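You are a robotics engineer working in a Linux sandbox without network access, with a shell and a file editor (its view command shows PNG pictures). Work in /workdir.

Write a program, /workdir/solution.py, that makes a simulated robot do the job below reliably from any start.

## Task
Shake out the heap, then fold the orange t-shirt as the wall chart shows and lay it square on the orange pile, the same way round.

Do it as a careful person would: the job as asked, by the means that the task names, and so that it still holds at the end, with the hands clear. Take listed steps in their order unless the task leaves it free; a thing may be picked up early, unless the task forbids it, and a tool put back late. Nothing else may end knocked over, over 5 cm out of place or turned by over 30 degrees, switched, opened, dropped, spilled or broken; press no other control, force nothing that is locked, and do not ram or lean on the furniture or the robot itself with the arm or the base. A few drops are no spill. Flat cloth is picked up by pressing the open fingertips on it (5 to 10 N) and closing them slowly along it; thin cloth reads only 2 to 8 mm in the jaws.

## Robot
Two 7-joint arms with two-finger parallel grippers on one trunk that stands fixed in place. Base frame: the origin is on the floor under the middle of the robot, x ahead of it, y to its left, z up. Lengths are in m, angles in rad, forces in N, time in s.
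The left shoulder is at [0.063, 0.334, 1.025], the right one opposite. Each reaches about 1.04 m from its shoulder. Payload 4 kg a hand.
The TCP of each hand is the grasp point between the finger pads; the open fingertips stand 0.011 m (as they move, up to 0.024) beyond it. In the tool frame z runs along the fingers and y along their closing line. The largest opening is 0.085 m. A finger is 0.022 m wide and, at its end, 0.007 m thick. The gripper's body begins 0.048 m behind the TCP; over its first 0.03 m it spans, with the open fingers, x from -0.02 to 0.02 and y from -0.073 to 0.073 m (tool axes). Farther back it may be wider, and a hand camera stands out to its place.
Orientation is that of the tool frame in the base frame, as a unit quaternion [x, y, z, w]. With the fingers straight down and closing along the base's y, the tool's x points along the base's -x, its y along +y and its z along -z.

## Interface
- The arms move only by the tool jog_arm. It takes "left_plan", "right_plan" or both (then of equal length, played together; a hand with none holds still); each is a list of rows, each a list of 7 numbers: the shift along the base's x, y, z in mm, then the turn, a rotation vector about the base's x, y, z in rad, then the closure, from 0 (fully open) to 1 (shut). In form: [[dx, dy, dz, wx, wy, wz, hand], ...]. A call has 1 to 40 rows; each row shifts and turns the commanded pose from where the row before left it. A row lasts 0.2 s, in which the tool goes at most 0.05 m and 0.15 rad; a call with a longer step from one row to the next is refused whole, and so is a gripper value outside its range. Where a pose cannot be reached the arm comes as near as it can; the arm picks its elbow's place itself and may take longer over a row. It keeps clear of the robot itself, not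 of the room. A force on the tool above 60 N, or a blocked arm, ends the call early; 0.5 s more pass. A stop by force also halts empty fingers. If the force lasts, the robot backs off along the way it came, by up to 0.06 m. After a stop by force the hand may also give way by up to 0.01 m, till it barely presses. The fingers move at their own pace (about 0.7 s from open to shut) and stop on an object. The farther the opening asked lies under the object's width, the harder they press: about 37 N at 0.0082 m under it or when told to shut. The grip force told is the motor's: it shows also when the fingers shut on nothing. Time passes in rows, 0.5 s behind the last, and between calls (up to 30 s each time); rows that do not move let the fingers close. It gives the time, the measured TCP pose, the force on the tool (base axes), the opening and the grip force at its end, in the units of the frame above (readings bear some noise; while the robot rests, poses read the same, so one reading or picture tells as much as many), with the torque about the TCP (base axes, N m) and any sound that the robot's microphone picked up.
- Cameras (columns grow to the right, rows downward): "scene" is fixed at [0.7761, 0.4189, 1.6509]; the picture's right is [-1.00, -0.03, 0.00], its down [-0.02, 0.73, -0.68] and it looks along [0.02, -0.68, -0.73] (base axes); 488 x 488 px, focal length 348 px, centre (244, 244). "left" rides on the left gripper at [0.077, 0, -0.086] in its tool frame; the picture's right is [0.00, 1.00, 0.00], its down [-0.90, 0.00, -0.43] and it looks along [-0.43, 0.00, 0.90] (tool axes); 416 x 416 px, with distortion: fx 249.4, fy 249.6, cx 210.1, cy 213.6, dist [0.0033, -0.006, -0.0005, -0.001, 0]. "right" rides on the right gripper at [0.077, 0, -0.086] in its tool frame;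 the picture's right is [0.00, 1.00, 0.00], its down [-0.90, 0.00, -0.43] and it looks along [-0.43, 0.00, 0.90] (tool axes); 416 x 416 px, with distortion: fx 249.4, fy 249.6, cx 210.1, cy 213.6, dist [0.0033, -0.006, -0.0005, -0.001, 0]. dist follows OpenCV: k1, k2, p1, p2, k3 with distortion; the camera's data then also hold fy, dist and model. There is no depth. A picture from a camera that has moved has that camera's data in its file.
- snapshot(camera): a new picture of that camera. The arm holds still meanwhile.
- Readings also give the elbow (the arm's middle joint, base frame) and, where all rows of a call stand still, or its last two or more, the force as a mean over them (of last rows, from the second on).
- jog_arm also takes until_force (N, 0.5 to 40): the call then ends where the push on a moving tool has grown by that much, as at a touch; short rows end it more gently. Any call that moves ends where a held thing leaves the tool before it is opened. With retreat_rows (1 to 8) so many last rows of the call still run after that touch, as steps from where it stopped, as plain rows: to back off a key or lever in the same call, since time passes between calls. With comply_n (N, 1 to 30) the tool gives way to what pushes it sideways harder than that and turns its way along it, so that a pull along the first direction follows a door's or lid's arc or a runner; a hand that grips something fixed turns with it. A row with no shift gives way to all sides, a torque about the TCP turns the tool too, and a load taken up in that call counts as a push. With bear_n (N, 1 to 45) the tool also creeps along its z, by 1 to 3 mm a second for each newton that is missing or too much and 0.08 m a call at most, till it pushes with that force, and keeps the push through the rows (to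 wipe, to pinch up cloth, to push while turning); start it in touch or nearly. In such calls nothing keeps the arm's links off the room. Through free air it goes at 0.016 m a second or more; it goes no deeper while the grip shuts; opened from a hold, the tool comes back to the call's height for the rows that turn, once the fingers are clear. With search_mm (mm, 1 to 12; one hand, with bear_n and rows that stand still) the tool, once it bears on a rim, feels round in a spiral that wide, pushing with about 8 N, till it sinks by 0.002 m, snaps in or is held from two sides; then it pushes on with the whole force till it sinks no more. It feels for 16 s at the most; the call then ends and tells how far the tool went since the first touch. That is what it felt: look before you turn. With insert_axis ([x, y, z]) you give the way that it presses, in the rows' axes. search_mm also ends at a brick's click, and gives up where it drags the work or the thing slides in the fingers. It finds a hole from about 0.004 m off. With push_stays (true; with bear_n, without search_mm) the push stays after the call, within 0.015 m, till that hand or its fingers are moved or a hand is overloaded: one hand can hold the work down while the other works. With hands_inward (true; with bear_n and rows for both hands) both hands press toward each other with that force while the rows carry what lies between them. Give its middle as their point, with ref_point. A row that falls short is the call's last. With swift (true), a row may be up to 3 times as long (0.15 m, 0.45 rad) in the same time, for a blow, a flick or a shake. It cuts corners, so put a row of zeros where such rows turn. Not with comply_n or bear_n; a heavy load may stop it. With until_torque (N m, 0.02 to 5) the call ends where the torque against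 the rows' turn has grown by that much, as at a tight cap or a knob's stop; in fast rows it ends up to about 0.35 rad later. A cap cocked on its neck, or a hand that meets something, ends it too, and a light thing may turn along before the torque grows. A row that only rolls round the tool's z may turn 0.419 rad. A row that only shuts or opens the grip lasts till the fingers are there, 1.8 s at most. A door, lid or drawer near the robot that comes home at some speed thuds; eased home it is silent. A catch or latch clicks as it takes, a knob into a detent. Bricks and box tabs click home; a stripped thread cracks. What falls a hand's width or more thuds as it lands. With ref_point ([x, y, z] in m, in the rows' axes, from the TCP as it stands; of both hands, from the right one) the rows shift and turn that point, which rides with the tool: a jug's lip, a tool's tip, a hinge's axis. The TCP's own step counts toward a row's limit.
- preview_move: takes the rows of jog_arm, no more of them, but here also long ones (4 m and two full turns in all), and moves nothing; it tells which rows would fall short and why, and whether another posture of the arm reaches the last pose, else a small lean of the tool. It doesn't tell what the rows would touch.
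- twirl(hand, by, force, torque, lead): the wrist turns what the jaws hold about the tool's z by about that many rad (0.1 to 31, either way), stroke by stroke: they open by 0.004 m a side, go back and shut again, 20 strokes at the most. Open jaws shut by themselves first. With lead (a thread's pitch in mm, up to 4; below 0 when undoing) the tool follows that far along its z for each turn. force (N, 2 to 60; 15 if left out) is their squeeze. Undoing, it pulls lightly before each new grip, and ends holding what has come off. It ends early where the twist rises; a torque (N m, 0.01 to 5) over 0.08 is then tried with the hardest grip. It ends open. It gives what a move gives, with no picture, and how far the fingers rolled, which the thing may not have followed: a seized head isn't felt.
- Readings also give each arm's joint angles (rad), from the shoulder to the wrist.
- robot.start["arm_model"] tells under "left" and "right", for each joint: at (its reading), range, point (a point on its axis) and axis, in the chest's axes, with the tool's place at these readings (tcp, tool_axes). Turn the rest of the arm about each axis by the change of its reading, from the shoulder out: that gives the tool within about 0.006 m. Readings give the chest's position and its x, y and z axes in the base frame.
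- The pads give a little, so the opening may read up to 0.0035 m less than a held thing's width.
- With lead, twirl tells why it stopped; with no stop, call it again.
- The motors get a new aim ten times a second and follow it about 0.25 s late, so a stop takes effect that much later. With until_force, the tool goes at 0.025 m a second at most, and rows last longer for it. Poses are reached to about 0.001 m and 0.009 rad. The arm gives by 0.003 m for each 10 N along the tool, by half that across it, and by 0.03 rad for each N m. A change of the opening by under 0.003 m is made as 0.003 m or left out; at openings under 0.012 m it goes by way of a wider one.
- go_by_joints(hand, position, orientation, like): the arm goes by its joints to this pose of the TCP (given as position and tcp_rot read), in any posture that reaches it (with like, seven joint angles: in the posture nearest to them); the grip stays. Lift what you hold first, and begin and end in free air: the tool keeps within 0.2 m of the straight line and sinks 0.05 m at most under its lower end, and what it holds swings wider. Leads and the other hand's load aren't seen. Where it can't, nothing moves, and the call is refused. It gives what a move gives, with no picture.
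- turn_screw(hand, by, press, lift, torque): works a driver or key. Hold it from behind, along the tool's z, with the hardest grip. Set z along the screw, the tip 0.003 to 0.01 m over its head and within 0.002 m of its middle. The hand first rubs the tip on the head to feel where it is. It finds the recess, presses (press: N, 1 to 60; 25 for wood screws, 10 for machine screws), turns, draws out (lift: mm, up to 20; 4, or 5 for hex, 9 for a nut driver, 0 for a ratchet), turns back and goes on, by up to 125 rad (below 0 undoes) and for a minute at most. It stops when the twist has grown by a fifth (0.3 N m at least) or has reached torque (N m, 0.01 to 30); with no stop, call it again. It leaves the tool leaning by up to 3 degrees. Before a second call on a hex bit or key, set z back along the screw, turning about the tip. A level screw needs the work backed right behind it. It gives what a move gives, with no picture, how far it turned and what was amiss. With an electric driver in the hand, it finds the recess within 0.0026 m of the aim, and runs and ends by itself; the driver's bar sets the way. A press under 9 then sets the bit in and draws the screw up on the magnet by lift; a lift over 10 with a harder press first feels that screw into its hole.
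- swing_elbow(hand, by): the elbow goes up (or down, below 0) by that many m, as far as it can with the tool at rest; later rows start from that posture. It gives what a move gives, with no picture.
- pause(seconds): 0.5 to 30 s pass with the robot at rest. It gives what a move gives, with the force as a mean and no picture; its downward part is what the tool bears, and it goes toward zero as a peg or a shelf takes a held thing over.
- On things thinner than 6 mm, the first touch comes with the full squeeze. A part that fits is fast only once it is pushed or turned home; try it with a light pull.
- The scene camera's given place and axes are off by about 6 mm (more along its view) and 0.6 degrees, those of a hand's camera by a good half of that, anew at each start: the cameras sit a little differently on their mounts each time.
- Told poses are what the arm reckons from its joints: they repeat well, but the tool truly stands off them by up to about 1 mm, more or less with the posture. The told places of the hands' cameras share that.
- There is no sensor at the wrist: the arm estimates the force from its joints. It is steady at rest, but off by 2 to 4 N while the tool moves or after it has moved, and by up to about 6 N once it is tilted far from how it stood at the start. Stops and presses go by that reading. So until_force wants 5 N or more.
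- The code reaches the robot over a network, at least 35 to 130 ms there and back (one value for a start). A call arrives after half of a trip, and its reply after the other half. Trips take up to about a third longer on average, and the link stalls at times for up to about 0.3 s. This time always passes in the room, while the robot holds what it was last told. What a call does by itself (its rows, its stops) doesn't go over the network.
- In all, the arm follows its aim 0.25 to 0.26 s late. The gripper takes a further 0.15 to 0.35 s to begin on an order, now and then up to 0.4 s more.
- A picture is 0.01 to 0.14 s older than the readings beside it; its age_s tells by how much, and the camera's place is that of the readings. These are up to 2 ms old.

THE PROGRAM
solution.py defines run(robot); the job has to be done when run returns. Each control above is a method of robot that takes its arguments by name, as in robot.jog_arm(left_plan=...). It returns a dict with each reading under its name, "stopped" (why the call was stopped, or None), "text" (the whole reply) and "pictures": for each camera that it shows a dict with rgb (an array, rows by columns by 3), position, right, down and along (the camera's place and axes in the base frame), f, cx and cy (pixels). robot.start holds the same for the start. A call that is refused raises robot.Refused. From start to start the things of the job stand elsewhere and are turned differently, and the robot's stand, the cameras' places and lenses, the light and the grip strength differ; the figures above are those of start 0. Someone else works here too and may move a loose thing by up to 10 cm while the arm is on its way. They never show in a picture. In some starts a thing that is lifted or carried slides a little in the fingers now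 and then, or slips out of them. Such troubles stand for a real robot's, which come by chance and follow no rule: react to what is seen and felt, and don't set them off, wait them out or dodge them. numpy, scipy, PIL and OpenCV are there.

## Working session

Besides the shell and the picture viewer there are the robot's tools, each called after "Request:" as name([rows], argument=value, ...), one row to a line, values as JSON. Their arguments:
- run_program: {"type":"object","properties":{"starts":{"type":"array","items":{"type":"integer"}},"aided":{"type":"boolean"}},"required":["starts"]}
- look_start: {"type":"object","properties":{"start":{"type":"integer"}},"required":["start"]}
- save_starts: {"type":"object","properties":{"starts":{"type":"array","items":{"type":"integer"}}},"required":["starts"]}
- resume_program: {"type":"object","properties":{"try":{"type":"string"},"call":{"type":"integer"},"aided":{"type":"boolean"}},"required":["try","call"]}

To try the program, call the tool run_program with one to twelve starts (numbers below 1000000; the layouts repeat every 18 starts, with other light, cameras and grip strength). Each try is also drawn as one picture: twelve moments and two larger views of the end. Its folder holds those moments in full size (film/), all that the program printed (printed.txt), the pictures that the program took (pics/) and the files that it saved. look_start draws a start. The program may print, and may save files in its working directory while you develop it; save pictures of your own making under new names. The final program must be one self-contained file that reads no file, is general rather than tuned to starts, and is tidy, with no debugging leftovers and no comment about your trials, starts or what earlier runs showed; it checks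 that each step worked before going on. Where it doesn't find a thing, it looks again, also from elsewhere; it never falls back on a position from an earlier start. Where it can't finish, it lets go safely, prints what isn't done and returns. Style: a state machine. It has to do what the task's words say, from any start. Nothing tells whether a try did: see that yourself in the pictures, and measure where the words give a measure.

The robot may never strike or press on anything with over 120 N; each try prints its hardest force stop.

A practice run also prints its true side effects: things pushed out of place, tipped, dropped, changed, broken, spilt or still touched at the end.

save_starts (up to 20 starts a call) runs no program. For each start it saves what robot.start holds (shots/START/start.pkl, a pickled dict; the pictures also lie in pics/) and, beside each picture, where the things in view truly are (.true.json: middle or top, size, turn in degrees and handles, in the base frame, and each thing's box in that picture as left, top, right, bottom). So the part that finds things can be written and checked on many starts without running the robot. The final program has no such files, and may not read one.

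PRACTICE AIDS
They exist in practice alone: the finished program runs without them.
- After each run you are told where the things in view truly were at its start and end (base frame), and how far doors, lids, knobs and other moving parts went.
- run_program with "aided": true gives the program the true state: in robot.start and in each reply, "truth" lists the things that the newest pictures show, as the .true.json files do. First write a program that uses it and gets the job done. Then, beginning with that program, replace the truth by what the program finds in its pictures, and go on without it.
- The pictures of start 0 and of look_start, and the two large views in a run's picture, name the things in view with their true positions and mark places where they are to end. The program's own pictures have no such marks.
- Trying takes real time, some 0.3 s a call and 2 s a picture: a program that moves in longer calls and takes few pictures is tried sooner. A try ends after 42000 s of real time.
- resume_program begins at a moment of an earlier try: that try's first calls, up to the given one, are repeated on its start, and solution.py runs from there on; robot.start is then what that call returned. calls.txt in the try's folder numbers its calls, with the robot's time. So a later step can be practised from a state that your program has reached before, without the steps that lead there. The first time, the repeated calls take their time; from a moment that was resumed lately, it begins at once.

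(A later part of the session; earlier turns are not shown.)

View /tmp/c.png

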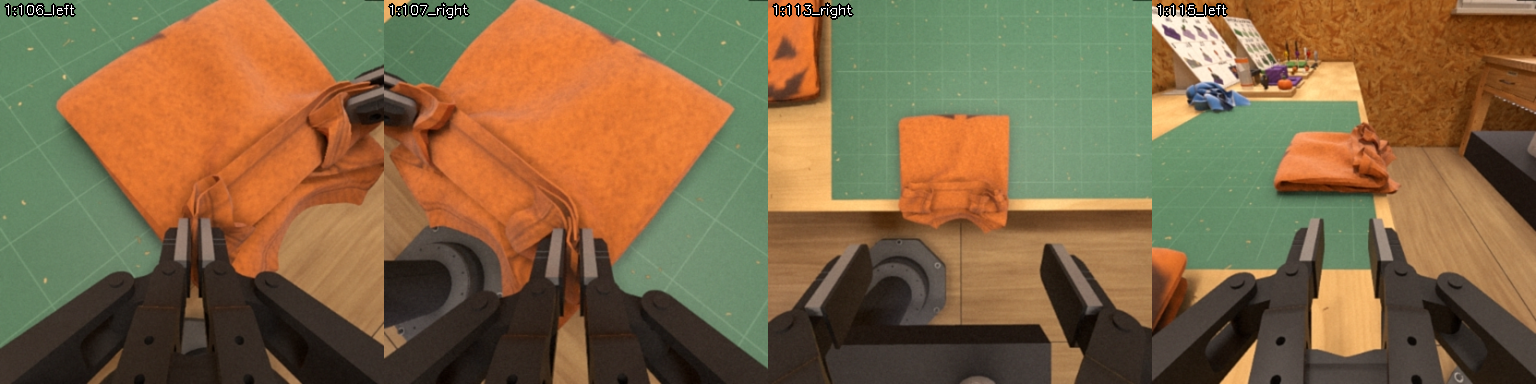

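```bash
cd /workdir && cat dev/lib1.py
```

```text
import time, json
import numpy as np
import cv2
from scipy.spatial.transform import Rotation as Rot

_LOG = open("log.txt", "w")
def print(*a, **k):
    _LOG.write(" ".join(str(x) for x in a) + "\n"); _LOG.flush()
print("wall", time.strftime("%H:%M:%S"))
HANDS = ("left", "right")
TABLE = 0.74
SHOULDER = {"left": np.array([0.063, 0.334, 1.025]), "right": np.array([0.063, -0.334, 1.025])}
UPPER, FORE, WRIST = 0.4208, 0.3143, 0.3095
FLIP = Rot.from_rotvec([np.pi, 0, 0])


def unit(v):
    v = np.asarray(v, float)
    return v / (np.linalg.norm(v) + 1e-12)


def heading(a):
    return np.array([np.cos(a), np.sin(a)])


def rot_of(q):
    """q = x, y, z, lean x, lean y, azimuth, closure"""
    return Rot.from_rotvec([q[4], -q[3], 0]) * Rot.from_rotvec([0, 0, q[5]]) * FLIP


def state_of(pos, quat, g, near_az):
    R = Rot.from_quat(quat)
    z = R.apply([0, 0, 1])
    lean = unit(z[:2]) * np.arctan2(np.linalg.norm(z[:2]), -z[2])
    x = (Rot.from_rotvec([lean[1], -lean[0], 0]).inv() * R).apply([1, 0, 0])
    az = near_az + (np.arctan2(x[1], x[0]) - near_az + np.pi) % (2 * np.pi) - np.pi
    return np.array([*pos, *lean, az, g], float)


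def reachable(hand, p, lean, margin=0.705):
    t = np.linalg.norm(lean)
    z = np.array([*(unit(lean) * np.sin(t)), -np.cos(t)])
    w = np.asarray(p) - WRIST * z - SHOULDER[hand]
    d = np.linalg.norm(w)
    if d > margin or d < 0.27:
        return False
    u = w / d
    up = unit(np.array([0, 0, 1.0]) - u * u[2])
    a = np.arccos((FORE ** 2 + d * d - UPPER ** 2) / (2 * FORE * d))
    fore = u * np.cos(a) - up * np.sin(a)
    return np.arccos(fore @ z) < 1.88


def radial(hand, p):
    d = np.asarray(p)[:2] - SHOULDER[hand][:2]
    return float(np.arctan2(d[1], d[0]))


def pose(hand, p, az=None, g=1.0, tilt=0.0, along=None):
    """least lean (at least tilt) toward `along` that reaches p"""
    az = radial(hand, p) if az is None else az
    along = az if along is None else along
    for t in np.arange(tilt, 1.7, 0.02):
        if reachable(hand, p, heading(along) * t):
            return np.array([*p, *(heading(along) * t), az, g], float)
    print("UNREACHABLE", hand, p, az)
    return np.array([*p, *(heading(along) * 0.9), az, g], float)


def posture(hand, q, near=None):
    """joint angles, elbow straight up, that roughly reach q"""
    T = rot_of(q)
    w = q[:3] - WRIST * T.apply([0, 0, 1]) - SHOULDER[hand]
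    d = min(np.linalg.norm(w), UPPER + FORE - 0.002)
    az = np.arctan2(w[1], w[0])
    q2 = np.arctan2(np.hypot(w[0], w[1]), w[2]) - np.arccos((UPPER ** 2 + d * d - FORE ** 2) / (2 * UPPER * d))
    q4 = np.pi - np.arccos((UPPER ** 2 + FORE ** 2 - d * d) / (2 * UPPER * FORE))
    M = (Rot.from_euler("ZY", [az, q2 + q4]).inv() * T * Rot.from_rotvec([0, 0, np.pi])).as_matrix()
    q5 = np.arctan2(M[1, 2], M[0, 2]); q6 = np.arccos(np.clip(M[2, 2], -1, 1)); q7 = np.arctan2(M[2, 1], -M[2, 0])
    if abs(q5) > 2.0:
        q5, q6, q7 = q5 - np.pi * np.sign(q5), -q6, q7 - np.pi * np.sign(q7)
    s = 1 if hand == "left" else -1
    return [float(v) for v in (-s * az, q2, 0, q4, s * q5, q6, s * q7)]


def tip_length(g):
    s = -0.087 + (1 - g) * 42.5 / 57.15
    return 0.011 + 0.05715 * (np.sqrt(1 - s * s) - 0.754)


def project(p, P):
    d = P - np.asarray(p["position"])
    z = d @ np.asarray(p["along"]); x = d @ np.asarray(p["right"]) / z; y = d @ np.asarray(p["down"]) / z
    if "dist" in p:
        k1, k2, p1, p2, k3 = p["dist"]; r2 = np.minimum(x * x + y * y, 3); k = 1 + k1 * r2 + k2 * r2 ** 2 + k3 * r2 ** 3
        x, y = x * k + 2 * p1 * x * y + p2 * (r2 + 2 * x * x), y * k + p1 * (r2 + 2 * y * y) + 2 * p2 * x * y
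    return np.stack([p["f"] * x + p["cx"], p.get("fy", p["f"]) * y + p["cy"]], -1)


X1, Y1, RES = 1.0, 0.2, 0.002
GX, GY = np.meshgrid(X1 - RES * np.arange(350), Y1 - RES * np.arange(550), indexing="ij")


def ortho(p, z=TABLE + 0.004):
    uv = project(p, np.stack([GX, GY, np.full_like(GX, z)], -1)).astype(np.float32) - 0.5
    return cv2.remap(p["rgb"], uv[..., 0], uv[..., 1], cv2.INTER_LINEAR)


class Bot:
    def __init__(self, robot):
        self.r = robot
        self.last = robot.start
        self.q = {}
        for h in HANDS:
            w = robot.start[h + "_grip_width"]
            j = robot.start[h + "_joint angles"]
            near = radial(h, robot.start[h + "_position"]) + (j[6] if h == "right" else -j[6])
            self.q[h] = state_of(robot.start[h + "_position"], robot.start[h + "_tcp_rot"], 1.0 if w < 0.015 else max(0, 1 - w / 0.0852), near)
        self.t0 = time.time()
        self.truth = robot.start.get("truth")
        self.n = 0

    def sync(self, hands=HANDS):
        for h in hands:
            self.q[h] = state_of(self.last[h + "_position"], self.last[h + "_tcp_rot"], self.q[h][6], self.q[h][5])

    def log(self, tag, hands):
        L = self.last
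        self.n += 1
        print("#%d [%6.1f real %6.1f sim] %s" % (self.n, time.time() - self.t0, L["clock"], tag), flush=True)
        for line in L["text"].split("\n"):
            if not line.startswith(("clock", "left_", "right_", "chest")) and "joints allow" not in line:
                print("      !", line[:250])
        for h in hands:
            print("      ", h[0], L[h + "_position"], "err", np.round(np.array(L[h + "_position"]) - self.q[h][:3], 3), "F", L[h + "_ft_force"], "w", L[h + "_grip_width"], "q", np.round(L[h + "_joint angles"], 1), flush=True)

    def play(self, paths, tag="", **kw):
        n = len(next(iter(paths.values())))
        for a in range(0, n, 40):
            args = {}
            for h, path in paths.items():
                rows = []
                for q in path[a:a + 40]:
                    rows.append([*((q[:3] - self.q[h][:3]) * 1000), *(rot_of(q) * rot_of(self.q[h]).inv()).as_rotvec(), min(1, max(0, q[6]))])
                    self.q[h] = np.array(q, float)
                args[h + "_plan"] = [[float(v) for v in r] for r in rows]
            self.last = self.r.jog_arm(**args, **kw)
            self.log(tag, paths.keys())
            if self.last["stopped"] or kw.get("bear_n") or kw.get("until_force") or "out of reach" in self.last["text"]:
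                self.sync(paths.keys())
            if self.last["stopped"]:
                break
        return self.last

    def path(self, step=0.048, turn=0.14, **goals):
        cur = {h: self.q[h] for h in goals}
        out = {h: [] for h in goals}
        for k in range(max(len(w) for w in goals.values())):
            nxt = {h: np.asarray(ws[min(k, len(ws) - 1)], float) for h, ws in goals.items()}
            n = 1
            for h in goals:
                d = nxt[h] - cur[h]
                ang = sum((rot_of(cur[h] + d * (i + 1) / 8) * rot_of(cur[h] + d * i / 8).inv()).magnitude() for i in range(8))
                n = max(n, int(np.ceil(np.linalg.norm(d[:3]) / step - 1e-6)), int(np.ceil(ang * 1.03 / turn - 1e-6)))
            for h in goals:
                out[h] += [cur[h] + (nxt[h] - cur[h]) * i / n for i in range(1, n + 1)]
            cur = nxt
        return out

    def go(self, tag="", step=0.048, turn=0.14, kw={}, **goals):
        return self.play(self.path(step, turn, **goals), tag, **kw)

    def travel(self, hand, q, tag="travel"):
        like = posture(hand, q)
        try:
            self.last = self.r.go_by_joints(hand=hand, position=[float(v) for v in q[:3]], orientation=[float(v) for v in rot_of(q).as_quat()], like=like)
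        except self.r.Refused as e:
            print("      ! refused", e)
            return self.go(tag, **{hand: [q]})
        self.q[hand] = np.r_[q[:6], self.q[hand][6]]
        self.log(tag + " like " + str(np.round(like, 1)), [hand])
        if self.last["stopped"]:
            self.sync([hand])

    def snap(self, cam):
        r = self.r.snapshot(camera=cam)
        self.n += 1
        self.truth = r.get("truth") or self.truth
        s = self.shirt()
        print("#%d   snap" % self.n, cam, {k: s[k] for k in ("own_corners", "neck", "lies_open", "top_z")} if s else None, flush=True)
        return r["pictures"][cam]

    def shirt(self):
        return next((t for t in self.truth or [] if t["name"] == "orange t-shirt"), None)

    def moved(self, h, d=(0, 0, 0), g=None):
        q = self.q[h].copy()
        q[:3] += d
        if g is not None:
            q[6] = g
        return q

    def pinch(self, targets, g=0.4, z=TABLE, force=7, high=0.08, rows=5):
        """targets: hand -> (xy, az)"""
        goals = {}
        for h, (xy, az) in targets.items():
            q = pose(h, [*xy, z + 0.022], az, g)
            zt = rot_of(q).apply([0, 0, 1])
            t = np.linalg.norm(q[3:5])
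            q[:3] = np.array([*xy, z + 0.007 + 0.011 * np.sin(t)]) - zt * tip_length(g)
            up = q.copy(); up[2] += high
            goals[h] = [up, q]
        self.go("to pinch", **goals)
        self.play({h: [self.moved(h, g=v) for v in [g, g] + list(np.linspace(g, 1, rows + 1)[1:])] for h in targets}, "pinch", bear_n=force)


def shirt_mask(im, pile=None):
    f = cv2.GaussianBlur(im.astype(np.float32), (0, 0), 0.8) + 1
    rg = np.log(f[..., 0] / f[..., 1])
    rg -= np.median(rg[(rg < -0.1) & (f[..., 1] > f[..., 2]) & (f[..., 1] > 30)])
    m = (rg > 0.8) & (f[..., 0] > 45) & (GX > 0.395) & (GY > -0.82)
    if pile is not None:
        c, a = np.array(pile["centre"]), np.radians(pile["yaw"])
        u = (GX - c[0]) * np.cos(a) + (GY - c[1]) * np.sin(a); v = -(GX - c[0]) * np.sin(a) + (GY - c[1]) * np.cos(a)
        m &= ~((abs(u) < 0.13) & (abs(v) < 0.15)) & (GY < -0.1)
    m = cv2.morphologyEx(m.astype(np.uint8), cv2.MORPH_OPEN, np.ones((3, 3), np.uint8))
    m = cv2.morphologyEx(m, cv2.MORPH_CLOSE, np.ones((7, 7), np.uint8))
    n, lab, st, _ = cv2.connectedComponentsWithStats(m)
    return lab == 1 + np.argmax(st[1:, 4])


def save(name, im, pts=(), mask=None):
    im = im.copy()
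    if mask is not None:
        cs, _ = cv2.findContours(mask.astype(np.uint8), cv2.RETR_EXTERNAL, cv2.CHAIN_APPROX_NONE)
        cv2.drawContours(im, cs, -1, (255, 255, 255), 1)
    for i, p in enumerate(pts):
        c = (int((Y1 - p[1]) / RES), int((X1 - p[0]) / RES))
        cv2.circle(im, c, 3, (0, 255, 255), -1); cv2.putText(im, str(i), (c[0] + 4, c[1]), 0, 0.4, (0, 255, 255), 1)
    cv2.imwrite(name + ".png", im[..., ::-1])


def look_pose(hand, xy, height=0.55, g=0.0, az=None):
    """camera straight down, the clear part of its picture round xy"""
    az = 0.0 if az is None else az
    q = np.array([0, 0, 0, *(heading(az) * 0.445), az, g])
    cam = np.array([*(np.asarray(xy) - heading(az) * height * 0.33), TABLE + height])
    q[:3] = cam - rot_of(q).apply([0.077, 0, -0.086])
    return q


def tip_of(mask, tip, inset=0.018):
    P = np.stack([GX[mask], GY[mask]], -1)
    near = P[np.linalg.norm(P - tip, axis=1) < 0.05]
    return tip + unit(near.mean(0) - tip) * inset


def extreme(mask, direction, inset=0.018):
    P = np.stack([GX[mask], GY[mask]], -1)
    return tip_of(mask, P[np.argmax(P @ direction)], inset)


def shake(b, hands, kind):
    if kind == 0:
        seq = [(0, 0, 0.1), (0, 0, -0.04), (0, 0, 0.1), (0, 0, -0.04), (0, 0, 0.1), (0, 0, -0.04), (0, 0, 0)]
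    else:
        seq = [(-0.14, 0, 0), (-0.14, 0, 0), (0, 0, 0), (0.0, 0, 0), (-0.14, 0, 0), (-0.14, 0, 0), (0, 0, 0)]
    b.play({h: [b.moved(h, d) for d in seq] for h in hands}, "shake", swift=True)


def air(hand, p, az, tilt=0.0, g=1.0):
    return pose(hand, p, az, g, tilt, radial(hand, p))


def at_tip(hand, xy, z, az, g, along=None, tilt=0.0):
    """pose whose lowest fingertip corner is at height z over xy"""
    q = pose(hand, [*xy, z + 0.022], az, g, tilt, along)
    t = np.linalg.norm(q[3:5])
    q[:3] = np.array([*xy, z + 0.011 * np.sin(t)]) - rot_of(q).apply([0, 0, 1]) * tip_length(g)
    return q
```

```bash
cd /workdir && cat dev/common.py && for f in e4 e8 e9 e10; do echo "=== $f"; cat dev/$f.py; done
```

```text
class Dev:
    def __init__(self, robot):
        self.b = b = Bot(robot)
        self.LOOK = look_pose("right", (0.61, -0.40))
        self.park = pose("left", [0.5, 0.02, 0.95], -0.9, 0.4, 0.3)
        self.pile = dict(centre=[0.7, 0.2, 0], yaw=0)

    def look(self, name, hand="right"):
        b = self.b
        im = ortho(b.snap(hand)); m = shirt_mask(im, self.pile); s = b.shirt()
        print("area", name, m.sum() * RES * RES, s["lies_open"])
        save(name, im, s["own_corners"] + [s["neck"]])
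        return m

    def away(self, hands, g=None):
        b = self.b
        b.go("away", **{h: [b.moved(h, (0, 0, 0.08), g=g), self.LOOK if h == "right" else self.park] for h in hands})

    def release(self, hands, g=0.4):
        b = self.b
        b.go("release", **{h: [b.moved(h, g=(1 + g) / 2), b.moved(h, g=g), b.moved(h, g=g), b.moved(h, g=g), b.moved(h, (0, 0, 0.08), g=g), self.LOOK if h == "right" else self.park] for h in hands})

    def hem(self):
        s = self.b.shirt(); K = np.array(s["own_corners"])[:, :2]
        if K[0, 1] < K[1, 1]:
            K = K[[1, 0, 3, 2]]
        u = unit(K[1] - K[0]); v = np.array([-u[1], u[0]])
        v *= np.sign(v @ (np.array(s["centre"][:2]) - K[0]))
        return K, u, v   # K: hem left, hem right, sleeve right, sleeve left

    def spread(self, yc=-0.39, xh=0.785):
        b = self.b
        K, u, v = self.hem()
        A, B = K[0] + 0.016 * (u + v), K[1] + 0.016 * (v - u)
        b.pinch({"left": (A, radial("left", A)), "right": (B, radial("right", B) + 0.3)}, g=0.45)
        d = np.linalg.norm(A - B) - 0.008
        turn = (-np.pi / 2 - np.arctan2(*(B - A)[::-1]) + np.pi) % (2 * np.pi) - np.pi
        az = {h: b.q[h][5] + turn for h in HANDS}
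        side = {"left": 1, "right": -1}
        def both(x, z, tilt):
            return {h: air(h, [x, yc + side[h] * d / 2, z], az[h], tilt) for h in HANDS}
        up = {h: air(h, b.q[h][:3] + [-0.03, 0, 0.12], b.q[h][5]) for h in HANDS}
        W = [up, both(0.5, 1.24, 0.6), both(0.345, 1.23, 0.6)]
        b.go("lift", **{h: [w[h] for w in W] for h in HANDS})
        b.snap("scene")
        end = {h: at_tip(h, [xh - 0.016, yc + side[h] * d / 2], TABLE + 0.004, az[h], 1.0) for h in HANDS}
        W = [both(0.345, 0.99, 0.4), both(0.58, 0.80, 0.2), end]
        b.go("drag", **{h: [w[h] for w in W] for h in HANDS})
        self.release(HANDS, 0.45)


def tip_pose(hand, tip, lean, az, g, along=None):
    """pose whose fingertips' middle is at tip, leaning by `lean` and as little more as its reach needs"""
    tip = np.asarray(tip, float)
    along = heading(radial(hand, tip) if along is None else along)
    for t in np.arange(0, 1.4, 0.02):
        q = np.array([0, 0, 0, *(np.asarray(lean) + along * t), az, g], float)
        q[:3] = tip - rot_of(q).apply([0, 0, 1]) * tip_length(g)
        if reachable(hand, q[:3], q[3:5], 0.712):
            return q
    print("UNREACHABLE", hand, tip, lean)
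    return q


def fold_edge(b, hand, edge, out, r_edge, inset=0.018, w=0.036, lean_end=0.8, z_end=0.014, snap=None, extra=0.0):
    """edge: xy of the cloth's edge; r_edge: its distance from the fold line"""
    g = 1 - w / 0.0852
    az = np.arctan2(out[1], out[0]) + np.pi / 2
    az = (az + np.pi / 2) % np.pi - np.pi / 2
    inner = edge - out * inset
    q = tip_pose(hand, [*(inner + out * w / 2), TABLE + 0.010], -out * 0.09, az, g, az)
    up = q.copy(); up[2] += 0.10
    b.travel(hand, up)
    b.go("to pinch", **{hand: [up, q]})
    b.play({hand: [b.moved(hand, (*(-out * w / 2 * s), 0), g + (1 - g) * s) for s in [0, 0, .2, .4, .6, .8, 1]]}, "pinch", bear_n=6)
    r = r_edge - inset
    path = []
    for s in np.linspace(0, 1, 11)[1:]:
        a = s * np.pi
        path.append(tip_pose(hand, [*(inner - out * (r * (1 - np.cos(a)) + (extra - 0.006) * s)), TABLE + 0.004 + z_end * s + 0.7 * r * np.sin(a)], out * (lean_end * s - 0.09 * (1 - s)), az, 1.0, az))
    if snap:
        b.go("fold up", **{hand: path[:5]})
        b.snap(snap); b.snap(hand)
        b.go("fold down", **{hand: path[5:]})
        b.snap(snap); b.snap(hand)
    else:
        b.go("fold", **{hand: path})
    back = -rot_of(b.q[hand]).apply([0, 0, 1])
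    side = np.array([*(-out), 0])
    b.go("let go", **{hand: [b.moved(hand, g=0.9), b.moved(hand, g=0.8), b.moved(hand, g=0.8), b.moved(hand, side * 0.015 + [0, 0, 0.003], g=0.8), b.moved(hand, side * 0.03 + [0, 0, 0.012], g=0.8), b.moved(hand, side * 0.04 + [0, 0, 0.08], g=0.8)]})


def fold_side(b, hand, edge, out, r_edge, slide=(0, 0), inset=0.034, w=0.046, lean_end=0.7, z_end=0.018, snap=None, rise=0.02, extra=0.0):
    g = 1 - w / 0.0852
    az = np.arctan2(out[1], out[0]) + np.pi / 2
    az = (az + np.pi / 2) % np.pi - np.pi / 2
    inner = edge - out * inset
    q = tip_pose(hand, [*(inner + out * w / 2), TABLE + 0.010], -out * 0.06, az, g, az)
    up = q.copy(); up[2] += 0.10
    b.travel(hand, up)
    b.go("to pinch", **{hand: [up, q]})
    b.play({hand: [b.moved(hand, (*(-out * w / 2 * s), 0), g + (1 - g) * s) for s in [0, 0, .2, .4, .6, .8, 1]]}, "pinch", bear_n=7)
    r = r_edge - inset
    def at(s, h):
        return tip_pose(hand, [*(inner + (-out * (2 * r + extra) + np.asarray(slide)) * s), TABLE + h], out * (lean_end * s - 0.06 * (1 - s)), az, 1.0, az)
    path = [at(0, rise), at(0.2, rise + 0.5 * r), at(0.45, rise + r), at(0.6, rise + r), at(0.85, rise + 0.55 * r), at(1, z_end)]
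    if snap:
        b.go("fold up", step=0.03, **{hand: path[:3]})
        b.snap(snap); b.snap(hand)
        b.go("fold down", step=0.03, **{hand: path[3:]})
        b.snap(snap); b.snap(hand)
    else:
        b.go("fold", step=0.03, **{hand: path})
    side = np.array([*(-out), 0])
    b.go("let go", **{hand: [b.moved(hand, g=0.85), b.moved(hand, g=0.7), b.moved(hand, g=0.7), b.moved(hand, side * 0.015 + [0, 0, 0.006], g=0.7), b.moved(hand, side * 0.03 + [0, 0, 0.02], g=0.7), b.moved(hand, side * 0.04 + [0, 0, 0.09], g=0.0)]})


def wrap(a):
    return (a + np.pi) % (2 * np.pi) - np.pi


def grab(b, grips, force=7, z=TABLE, travel=True):
    """grips: hand -> dict(at=xy where the jaws shut, az, lean, w=opening, out=vector toward the finger that sweeps)"""
    goals, rows = {}, {}
    for h, G in grips.items():
        w = G.get("w", 0.047); g = 1 - w / 0.0852
        out = np.asarray(G.get("out", (0, 0)), float)
        az = G["az"]
        q = tip_pose(h, [*(G["at"] + out * w / 2), z + 0.009], heading(az) * G.get("lean", 0) - out * 0.08, az, g, az)
        t = abs(q[3:5] @ heading(az))
        q[:2] += heading(az) * 0.011 * np.cos(t) * min(1, t / 0.3) * 0.5
        q[2] += 0.011 * np.sin(t)
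        up = q.copy(); up[2] += 0.08
        if travel:
            b.travel(h, up)
        goals[h] = [up, q]
        rows[h] = [((*(-out * w / 2 * s), 0), g + (1 - g) * s) for s in [0, 0, .2, .4, .6, .8, 1]]
    b.go("to pinch", **goals)
    b.play({h: [b.moved(h, d, g) for d, g in R] for h, R in rows.items()}, "pinch", bear_n=force, insert_axis=[0, 0, -1])


def carry(b, tag, ways, step=0.03):
    """ways: hand -> list of (tip xyz, lean, az)"""
    b.go(tag, step=step, **{h: [tip_pose(h, p, lean, az, 1.0) for p, lean, az in W] for h, W in ways.items()})


def arc(p, d, r, lean0, lean1, az0, az1, z_end=0.016, n=8, flat=0.85):
    out = []
    for k in range(1, n + 1):
        s = k / n
        out.append(([*(p + d * (1 - np.cos(s * np.pi)) / 2), TABLE + 0.008 + (z_end - 0.008) * s + flat * r * np.sin(s * np.pi)], np.asarray(lean0) * (1 - s) + np.asarray(lean1) * s, az0 + (az1 - az0) * s))
    return out


def let_go(b, dirs, w=0.018, wipe=0.012):
    goals = {}
    g = 1 - w / 0.0852
    for h, d in dirs.items():
        d = np.array([*d, 0])
        R = rot_of(b.q[h])
        up = np.array([0, 0, abs(R.apply([0, 1, 0])[2]) * w / 2])
        back = -R.apply([0, 0, 1])
        goals[h] = [b.moved(h, g=g), b.moved(h, up * 0.5, g=g), b.moved(h, up, g=g), b.moved(h, up, g=g), b.moved(h, up + d * wipe + [0, 0, 0.015], g=g), b.moved(h, d * wipe + back * 0.04 + [0, 0, 0.07], g=g)]
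    b.go("let go", **goals)


def measure(D, name):
    b = D.b
    b.travel("left", D.park); b.travel("right", D.LOOK)
    if b.q["right"][6] > 0.1:
        b.go("open", right=[b.moved("right", g=0.0)])
    m = D.look(name)
    P = np.stack([GX[m], GY[m]], -1)
    def ext(x0, x1):
        k = (P[:, 0] > x0) & (P[:, 0] < x1)
        return (P[k, 1].max(), P[k, 1].min()) if k.any() else (0, 0)
    print("edges", [np.round(ext(x - 0.01, x + 0.01), 3).tolist() for x in (0.76, 0.68, 0.6, 0.52, 0.46, 0.41)], "x", P[:, 0].max())
    return ext, P


def slide(b, spots, d, z=TABLE + 0.008, force=8, w=0.03):
    """spots: hand -> (xy, az)"""
    g = 1 - w / 0.0852
    goals, ends = {}, {}
    for h, (xy, az) in spots.items():
        dd = np.asarray(d[h] if isinstance(d, dict) else d)
        lean = max((tip_pose(h, [*p, z], (0, 0), az, g, az)[3:5] for p in (xy, xy + dd)), key=np.linalg.norm)
        q = tip_pose(h, [*xy, z + 0.004 + 0.011 * np.sin(np.linalg.norm(lean))], lean, az, g, az)
        up = q.copy(); up[2] += 0.08
        b.travel(h, up)
        goals[h] = [up, q]; ends[h] = dd
    b.go("to press", **goals)
    n = int(np.ceil(max(np.linalg.norm(e) for e in ends.values()) / 0.012))
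    b.play({h: [b.moved(h, (*(ends[h] * s), 0)) for s in [0] * 7 + list(np.linspace(0, 1, n + 1)[1:])] for h in spots}, "slide", bear_n=force, insert_axis=[0, 0, -1])
    b.go("up", **{h: [b.moved(h, [0, 0, 0.02]), b.moved(h, -rot_of(b.q[h]).apply([0, 0, 0.04]) + [0, 0, 0.06])] for h in spots})


def edges_in(pic, xs, z=TABLE + 0.008):
    m = shirt_mask(ortho(pic, z))
    P = np.stack([GX[m], GY[m]], -1)
    out = []
    for x in xs:
        k = abs(P[:, 0] - x) < 0.008
        out.append((P[k, 1].max(), P[k, 1].min()) if k.any() else (np.nan, np.nan))
    return np.array(out)
=== e4

def run(robot):
    b = Bot(robot)
    var = int(robot.start["pictures"]["scene"]["f"] * 10) % 2 if robot.start.get("clock") == 0 else 0
    LOOK = look_pose("right", (0.635, -0.40))
    park = pose("left", [0.5, 0.02, 0.95], -0.9, 0.4, 0.3)
    pile = [t for t in robot.start["truth"] if t["name"].startswith("folded")][0]
    def look(name, hand="right"):
        im = ortho(b.snap(hand)); m = shirt_mask(im, pile); s = b.shirt()
        print("area", name, m.sum() * RES * RES, s["lies_open"])
        save(name, im, s["own_corners"] + [s["neck"]])
        return m
    def release(hands, g=0.4):
        b.go("release", **{h: [b.moved(h, g=(1 + g) / 2), b.moved(h, g=g), b.moved(h, g=g), b.moved(h, g=g), b.moved(h, (0, 0, 0.08), g=g), LOOK if h == "right" else park] for h in hands})
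    if robot.start.get("clock") != 0:
        return folds(b, look, release)
    print("var", var)

    def cycle(A, B, x0, x1, z0, g=0.4, mid=-0.39, wide=0.56, low=None):
        if np.linalg.norm(A - SHOULDER["left"][:2]) > np.linalg.norm(B - SHOULDER["left"][:2]):
            A, B = B, A
        print("pair", A, B)
        b.pinch({"left": (A, radial("left", A)), "right": (B, radial("right", B))}, g=g)
        d = np.linalg.norm(A - B)
        turn = (-np.pi / 2 - np.arctan2(*(B - A)[::-1]) + np.pi) % (2 * np.pi) - np.pi
        az = {h: b.q[h][5] + turn for h in HANDS}
        def both(x, z, d, tilt):
            m = min(mid, -0.18 - d / 2)
            return {"left": air("left", [x, m + d / 2, z], az["left"], tilt), "right": air("right", [x, m - d / 2, z], az["right"], tilt)}
        up = {h: air(h, b.q[h][:3] + [0, 0, 0.2], b.q[h][5]) for h in HANDS}
        zs = max(1.17, z0 + 0.02)
        gg = both(0.64, zs, d - 0.01, 0.9)
        b.go("lift", **{h: [up[h], gg[h]] for h in HANDS})
        w = (min(wide, d + 0.2) - d) / 2 + 0.01
        b.go("stretch", kw=dict(until_force=6), left=[b.moved("left", (0, w, 0))], right=[b.moved("right", (0, -w, 0))])
        d = np.linalg.norm(b.q["left"][:3] - b.q["right"][:3])
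        print("taut", d, b.last["left_ft_force"], b.last["right_ft_force"])
        d -= 0.015
        gg = both(0.64, zs, d, 0.9)
        b.play({h: [b.q[h] * [0, 0, 0, 1, 1, 1, 1] + np.r_[gg[h][:3] + dd, 0, 0, 0, 0] for dd in np.array([(0, 0, 0), (-0.14, 0, 0), (-0.14, 0, 0), (0, 0, 0), (0.0, 0, 0), (-0.14, 0, 0), (-0.14, 0, 0), (0, 0, 0)])] for h in HANDS}, "shake", swift=True)
        g0, g1 = both(x0, z0, d, 0.9), both(x1, 0.772, d, 0.0)
        b.go("hang", **{h: [g0[h]] for h in HANDS})
        b.snap("scene")
        if low:
            g2, g3 = both(x0, low, d, 0.0), both(x1 - 0.03, low, d, 0.0)
            b.go("lay", **{h: [g2[h], g3[h], g1[h]] for h in HANDS})
        else:
            b.go("lay", **{h: [g1[h]] for h in HANDS})
        release(HANDS, g)

    b.go("look", right=[LOOK], left=[park])
    m = look("o0")
    P = np.stack([GX[m], GY[m]], -1); c = P.mean(0)
    far = P[np.argmax(np.linalg.norm(P - c, axis=1) - (P[:, 0] < 0.45))]
    b.pinch({"right": (extreme(m, unit(far - c), 0.012), 0.0)}, high=0.12, g=0.6)
    b.go("lift", right=[b.moved("right", (0, 0, 0.1)), pose("right", [0.62, -0.22, 1.27], 0.0, tilt=0.6)])
    shake(b, ["right"], 0)
    b.go("lay", right=[pose("right", [0.56, -0.66, 0.775], 0.0)])
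    release(["right"])
    m = look("o1")
    A, B = extreme(m, np.array([0, 1.0]), 0.012), extreme(m, np.array([0, -1.0]), 0.014)
    cycle(A, B, 0.76, 0.46, 1.10, g=0.55)
    m = look("o2")
    K = np.array(b.shirt()["own_corners"])[:, :2]
    if min(K[0, 0], K[1, 0]) < 0.58:
        A = extreme(m, np.array([1.0, 0]), 0.012)
        ends = [extreme(m, unit([-0.5, 1]), 0.012), extreme(m, unit([-0.5, -1]), 0.012)]
        cycle(A, max(ends, key=lambda e: np.linalg.norm(e - A)), 0.76, 0.46, 1.10, g=0.55)
        m = look("o3")
    def hem():
        s = b.shirt(); K = np.array(s["own_corners"])[:, :2]
        u = unit(K[1] - K[0]); v = np.array([-u[1], u[0]])
        v *= np.sign(v @ (np.array(s["centre"][:2]) - K[0]))
        return K[0] + 0.012 * (u + v), K[1] + 0.012 * (v - u), u, v
    A, B, u, v = hem()
    if var == 0:
        cycle(A, B, 0.41, 0.82, 1.21, g=0.6, mid=-0.37, wide=0.33)
        look("o4")
        A, B, u, v = hem()
        n = np.array(b.shirt()["neck"][:2])
        A, B = n + 0.115 * u - 0.025 * v, n - 0.115 * u - 0.025 * v
        A[0] = max(A[0], 0.415); B[0] = max(B[0], 0.415)
        cycle(A, B, 0.82, 0.43, 1.19, g=0.6, mid=-0.37, wide=0.27)
        look("o5")
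    else:
        cycle(A, B, 0.85, 0.43, 1.21, g=0.6, mid=-0.37, wide=0.33)
        look("o4")
        A, B, u, v = hem()
        cycle(A, B, 0.33, 0.83, 1.21, g=0.6, mid=-0.37, wide=0.33, low=0.95)
        look("o5")
    print("wall", time.strftime("%H:%M:%S"))


def edge_pinch(b, targets, g=0.62, force=7):
    """targets: hand -> (inner finger's xy, unit vector outward, az)"""
    w = (1 - g) * 0.0852
    goals = {}
    for h, (xy, out, az) in targets.items():
        q = at_tip(h, xy + out * w / 2, TABLE + 0.006, az, g)
        up = q.copy(); up[2] += 0.06
        goals[h] = [up, q]
    b.go("to pinch", **goals)
    b.snap("right")
    b.play({h: [b.moved(h, (*(-t[1] * w / 2 * s), 0), g + (1 - g) * s) for s in [0, 0, .2, .4, .6, .8, 1]] for h, t in targets.items()}, "pinch", bear_n=force)


def fold(b, targets, g=0.62):
    """targets: hand -> (inner finger's xy, outward, az, distance from the fold line)"""
    edge_pinch(b, {h: t[:3] for h, t in targets.items()}, g)
    b.snap("right")
    paths = {}
    for h, (xy, out, az, r) in targets.items():
        paths[h] = [at_tip(h, xy - out * (r * (1 - np.cos(a)) - 0.012 * a / np.pi), TABLE + 0.004 + 0.008 * a / np.pi + 0.75 * r * np.sin(a), az, 1.0) for a in np.linspace(0, np.pi, 11)[1:]]
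    b.go("fold up", **{h: p[:5] for h, p in paths.items()})
    b.snap("right"); b.snap("scene")
    b.go("fold down", **{h: p[5:] for h, p in paths.items()})
    b.snap("right")
    b.go("open", **{h: [b.moved(h, (*(-targets[h][1] * 0.017 * s), 0), 1 - 0.4 * s) for s in (0.33, 0.66, 1, 1)] for h in targets})
    b.snap("right")


def folds(b, look, release):
    look("f0")
    K = np.array(b.shirt()["own_corners"])[:, :2]
    u = unit(K[1] - K[0]); v = np.array([u[1], -u[0]])
    print(K, u, v)
    az = np.arctan2(-v[1], -v[0])
    fold(b, {"right": (K[1] - u * 0.034 + v * 0.014, u, az, 0.031)})
    release(["right"], 0.6)
    look("f1")
    S = K[3] + u * 0.045 - v * 0.025
    fold(b, {"right": (K[0] + u * 0.034 + v * 0.014, -u, az, 0.031), "left": (S, -u, az, 0.10)})
    release(HANDS, 0.6)
    look("f2")
    b.go("close look", right=[look_pose("right", (0.62, -0.36), 0.42)])
    look("f3")
    b.snap("scene")
    print("wall", time.strftime("%H:%M:%S"))
=== e8

def run(robot):
    D = Dev(robot); b = D.b
    D.LOOK = look_pose("right", (0.60, -0.37), 0.48)
    D.park = pose("left", [0.5, 0.05, 0.97], -0.6, 0.0, 0.3)
    ext, P = measure(D, "f0")
    yc = np.mean(ext(0.58, 0.72))
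    xh = np.percentile(P[abs(P[:, 1] - yc - 0.1) < 0.03, 0], 99.5)
    Y = np.array([0, 1.0])
    A = np.array([xh - 0.016, ext(xh - 0.04, xh - 0.01)[0] - 0.016])
    B = np.array([xh - 0.315, ext(xh - 0.32, xh - 0.31)[0] - 0.022])
    grab(b, {"left": dict(at=A, az=radial("left", A)), "right": dict(at=B, az=0.0, out=Y, w=0.038)})
    ways = {}
    for h, p, lean1, e in (("left", A, (0, 0), 0.012), ("right", B, (0, 0.7), 0.004)):
        r = p[1] - yc - 0.092
        az = b.q[h][5]
        ways[h] = arc(p, -Y * (2 * r + e), r, (0, 0), lean1, az, az)
    carry(b, "fold", ways)
    let_go(b, {"left": -Y, "right": -Y})
    A = np.array([0.73, yc + 0.092 - 0.028]); B = np.array([0.43, yc + 0.092 - 0.028])
    slide(b, {"left": (A, radial("left", A)), "right": (B, 0.0)}, Y * 0.105)
    ext, P = measure(D, "f1")
=== e9

def run(robot):
    D = Dev(robot); b = D.b
    D.LOOK = look_pose("right", (0.60, -0.33), 0.48)
    D.park = pose("left", [0.5, 0.10, 0.97], -0.6, 0.0, 0.3)
    Y = np.array([0, 1.0])
    O = np.array([0.786, -0.290]); a = unit(np.array([0.41, -0.198]) - np.array([0.76, -0.286])); n = np.array([-a[1], a[0]])
    A, B = O + a * 0.06 + n * 0.028, O + a * 0.35 + n * 0.028
    A1, B1 = np.array([0.785 - 0.06, -0.195 - 0.028]), np.array([0.785 - 0.35, -0.195 - 0.028])
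    slide(b, {"left": (A, radial("left", A)), "right": (B, 0.0)}, {"left": A1 - A, "right": B1 - B})
    ext, P = measure(D, "f1")
    yl = np.mean([ext(x - 0.01, x + 0.01)[0] for x in (0.74, 0.66, 0.58, 0.5, 0.44)])
    yf = yl - 0.184
    xh = np.percentile(P[abs(P[:, 1] - yf + 0.03) < 0.03, 0], 99.5)
    A = np.array([xh - 0.022, ext(xh - 0.035, xh - 0.01)[1] + 0.022])
    B = np.array([xh - 0.315, ext(xh - 0.32, xh - 0.31)[1] + 0.010])
    grab(b, {"right": dict(at=A, az=0.0, out=-Y, w=0.038), "left": dict(at=B, az=radial("left", B), lean=0.7, w=0.036)})
    ways = {}
    for h, p, lean0, lean1, e in (("right", A, (0, 0), (0, -0.7), 0.0), ("left", B, heading(radial("left", B)) * 0.7, heading(radial("left", B)) * 1.05, -0.06)):
        r = yf - p[1]
        az = b.q[h][5]
        ways[h] = arc(p, Y * (2 * r + e), r + e / 2, lean0, lean1, az, az, z_end=0.016 if h == "right" else 0.03)
    carry(b, "fold", ways)
    xs = (0.76, 0.68, 0.6, 0.52, 0.46, 0.42)
    E = edges_in(b.snap("left"), xs); print("held", yf, E[:, 1].round(3), edges_in(b.snap("right"), (0.775,)).round(3))
    err = yf - np.nanmean(E[3:5, 1])
    if err > 0.002:
        b.go("more", left=[b.moved("left", (0, 2 * err, 0))])
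        E = edges_in(b.snap("left"), xs); print("held", yf, E[:, 1].round(3))
    let_go(b, {"left": Y, "right": Y})
    ext, P = measure(D, "f2")
=== e10

def run(robot):
    D = Dev(robot); b = D.b
    D.LOOK = look_pose("right", (0.56, -0.30), 0.42)
    D.park = pose("left", [0.5, 0.10, 0.97], -0.6, 0.0, 0.3)
    X = np.array([1.0, 0])
    xh, yl, yr = 0.781, -0.201, -0.374
    A, B = np.array([xh - 0.016, yl - 0.018]), np.array([xh - 0.016, yr + 0.018])
    grab(b, {"left": dict(at=A, az=-0.66, w=0.047), "right": dict(at=B, az=0.66, lean=0.3, w=0.047)})
    ways = {}
    for h, p, s in (("left", A, -1), ("right", B, 1)):
        d = -X * (0.44 - 0.032 - 0.075)
        ways[h] = arc(p, d, 0.18, heading(s * 0.66) * 0.3, heading(s * 0.8) * 0.7, s * 0.66, s * 0.66, z_end=0.04, n=12)
    carry(b, "fold", ways, step=0.04)
    b.snap("left"); b.snap("right")
    let_go(b, {"left": -X, "right": -X}, w=0.026, wipe=0.02)
    ext, P = measure(D, "f3")
    b.travel("left", pose("left", [0.46, 0.0, 0.84], -1.57, 0.0, 1.4))
    b.snap("left")
```

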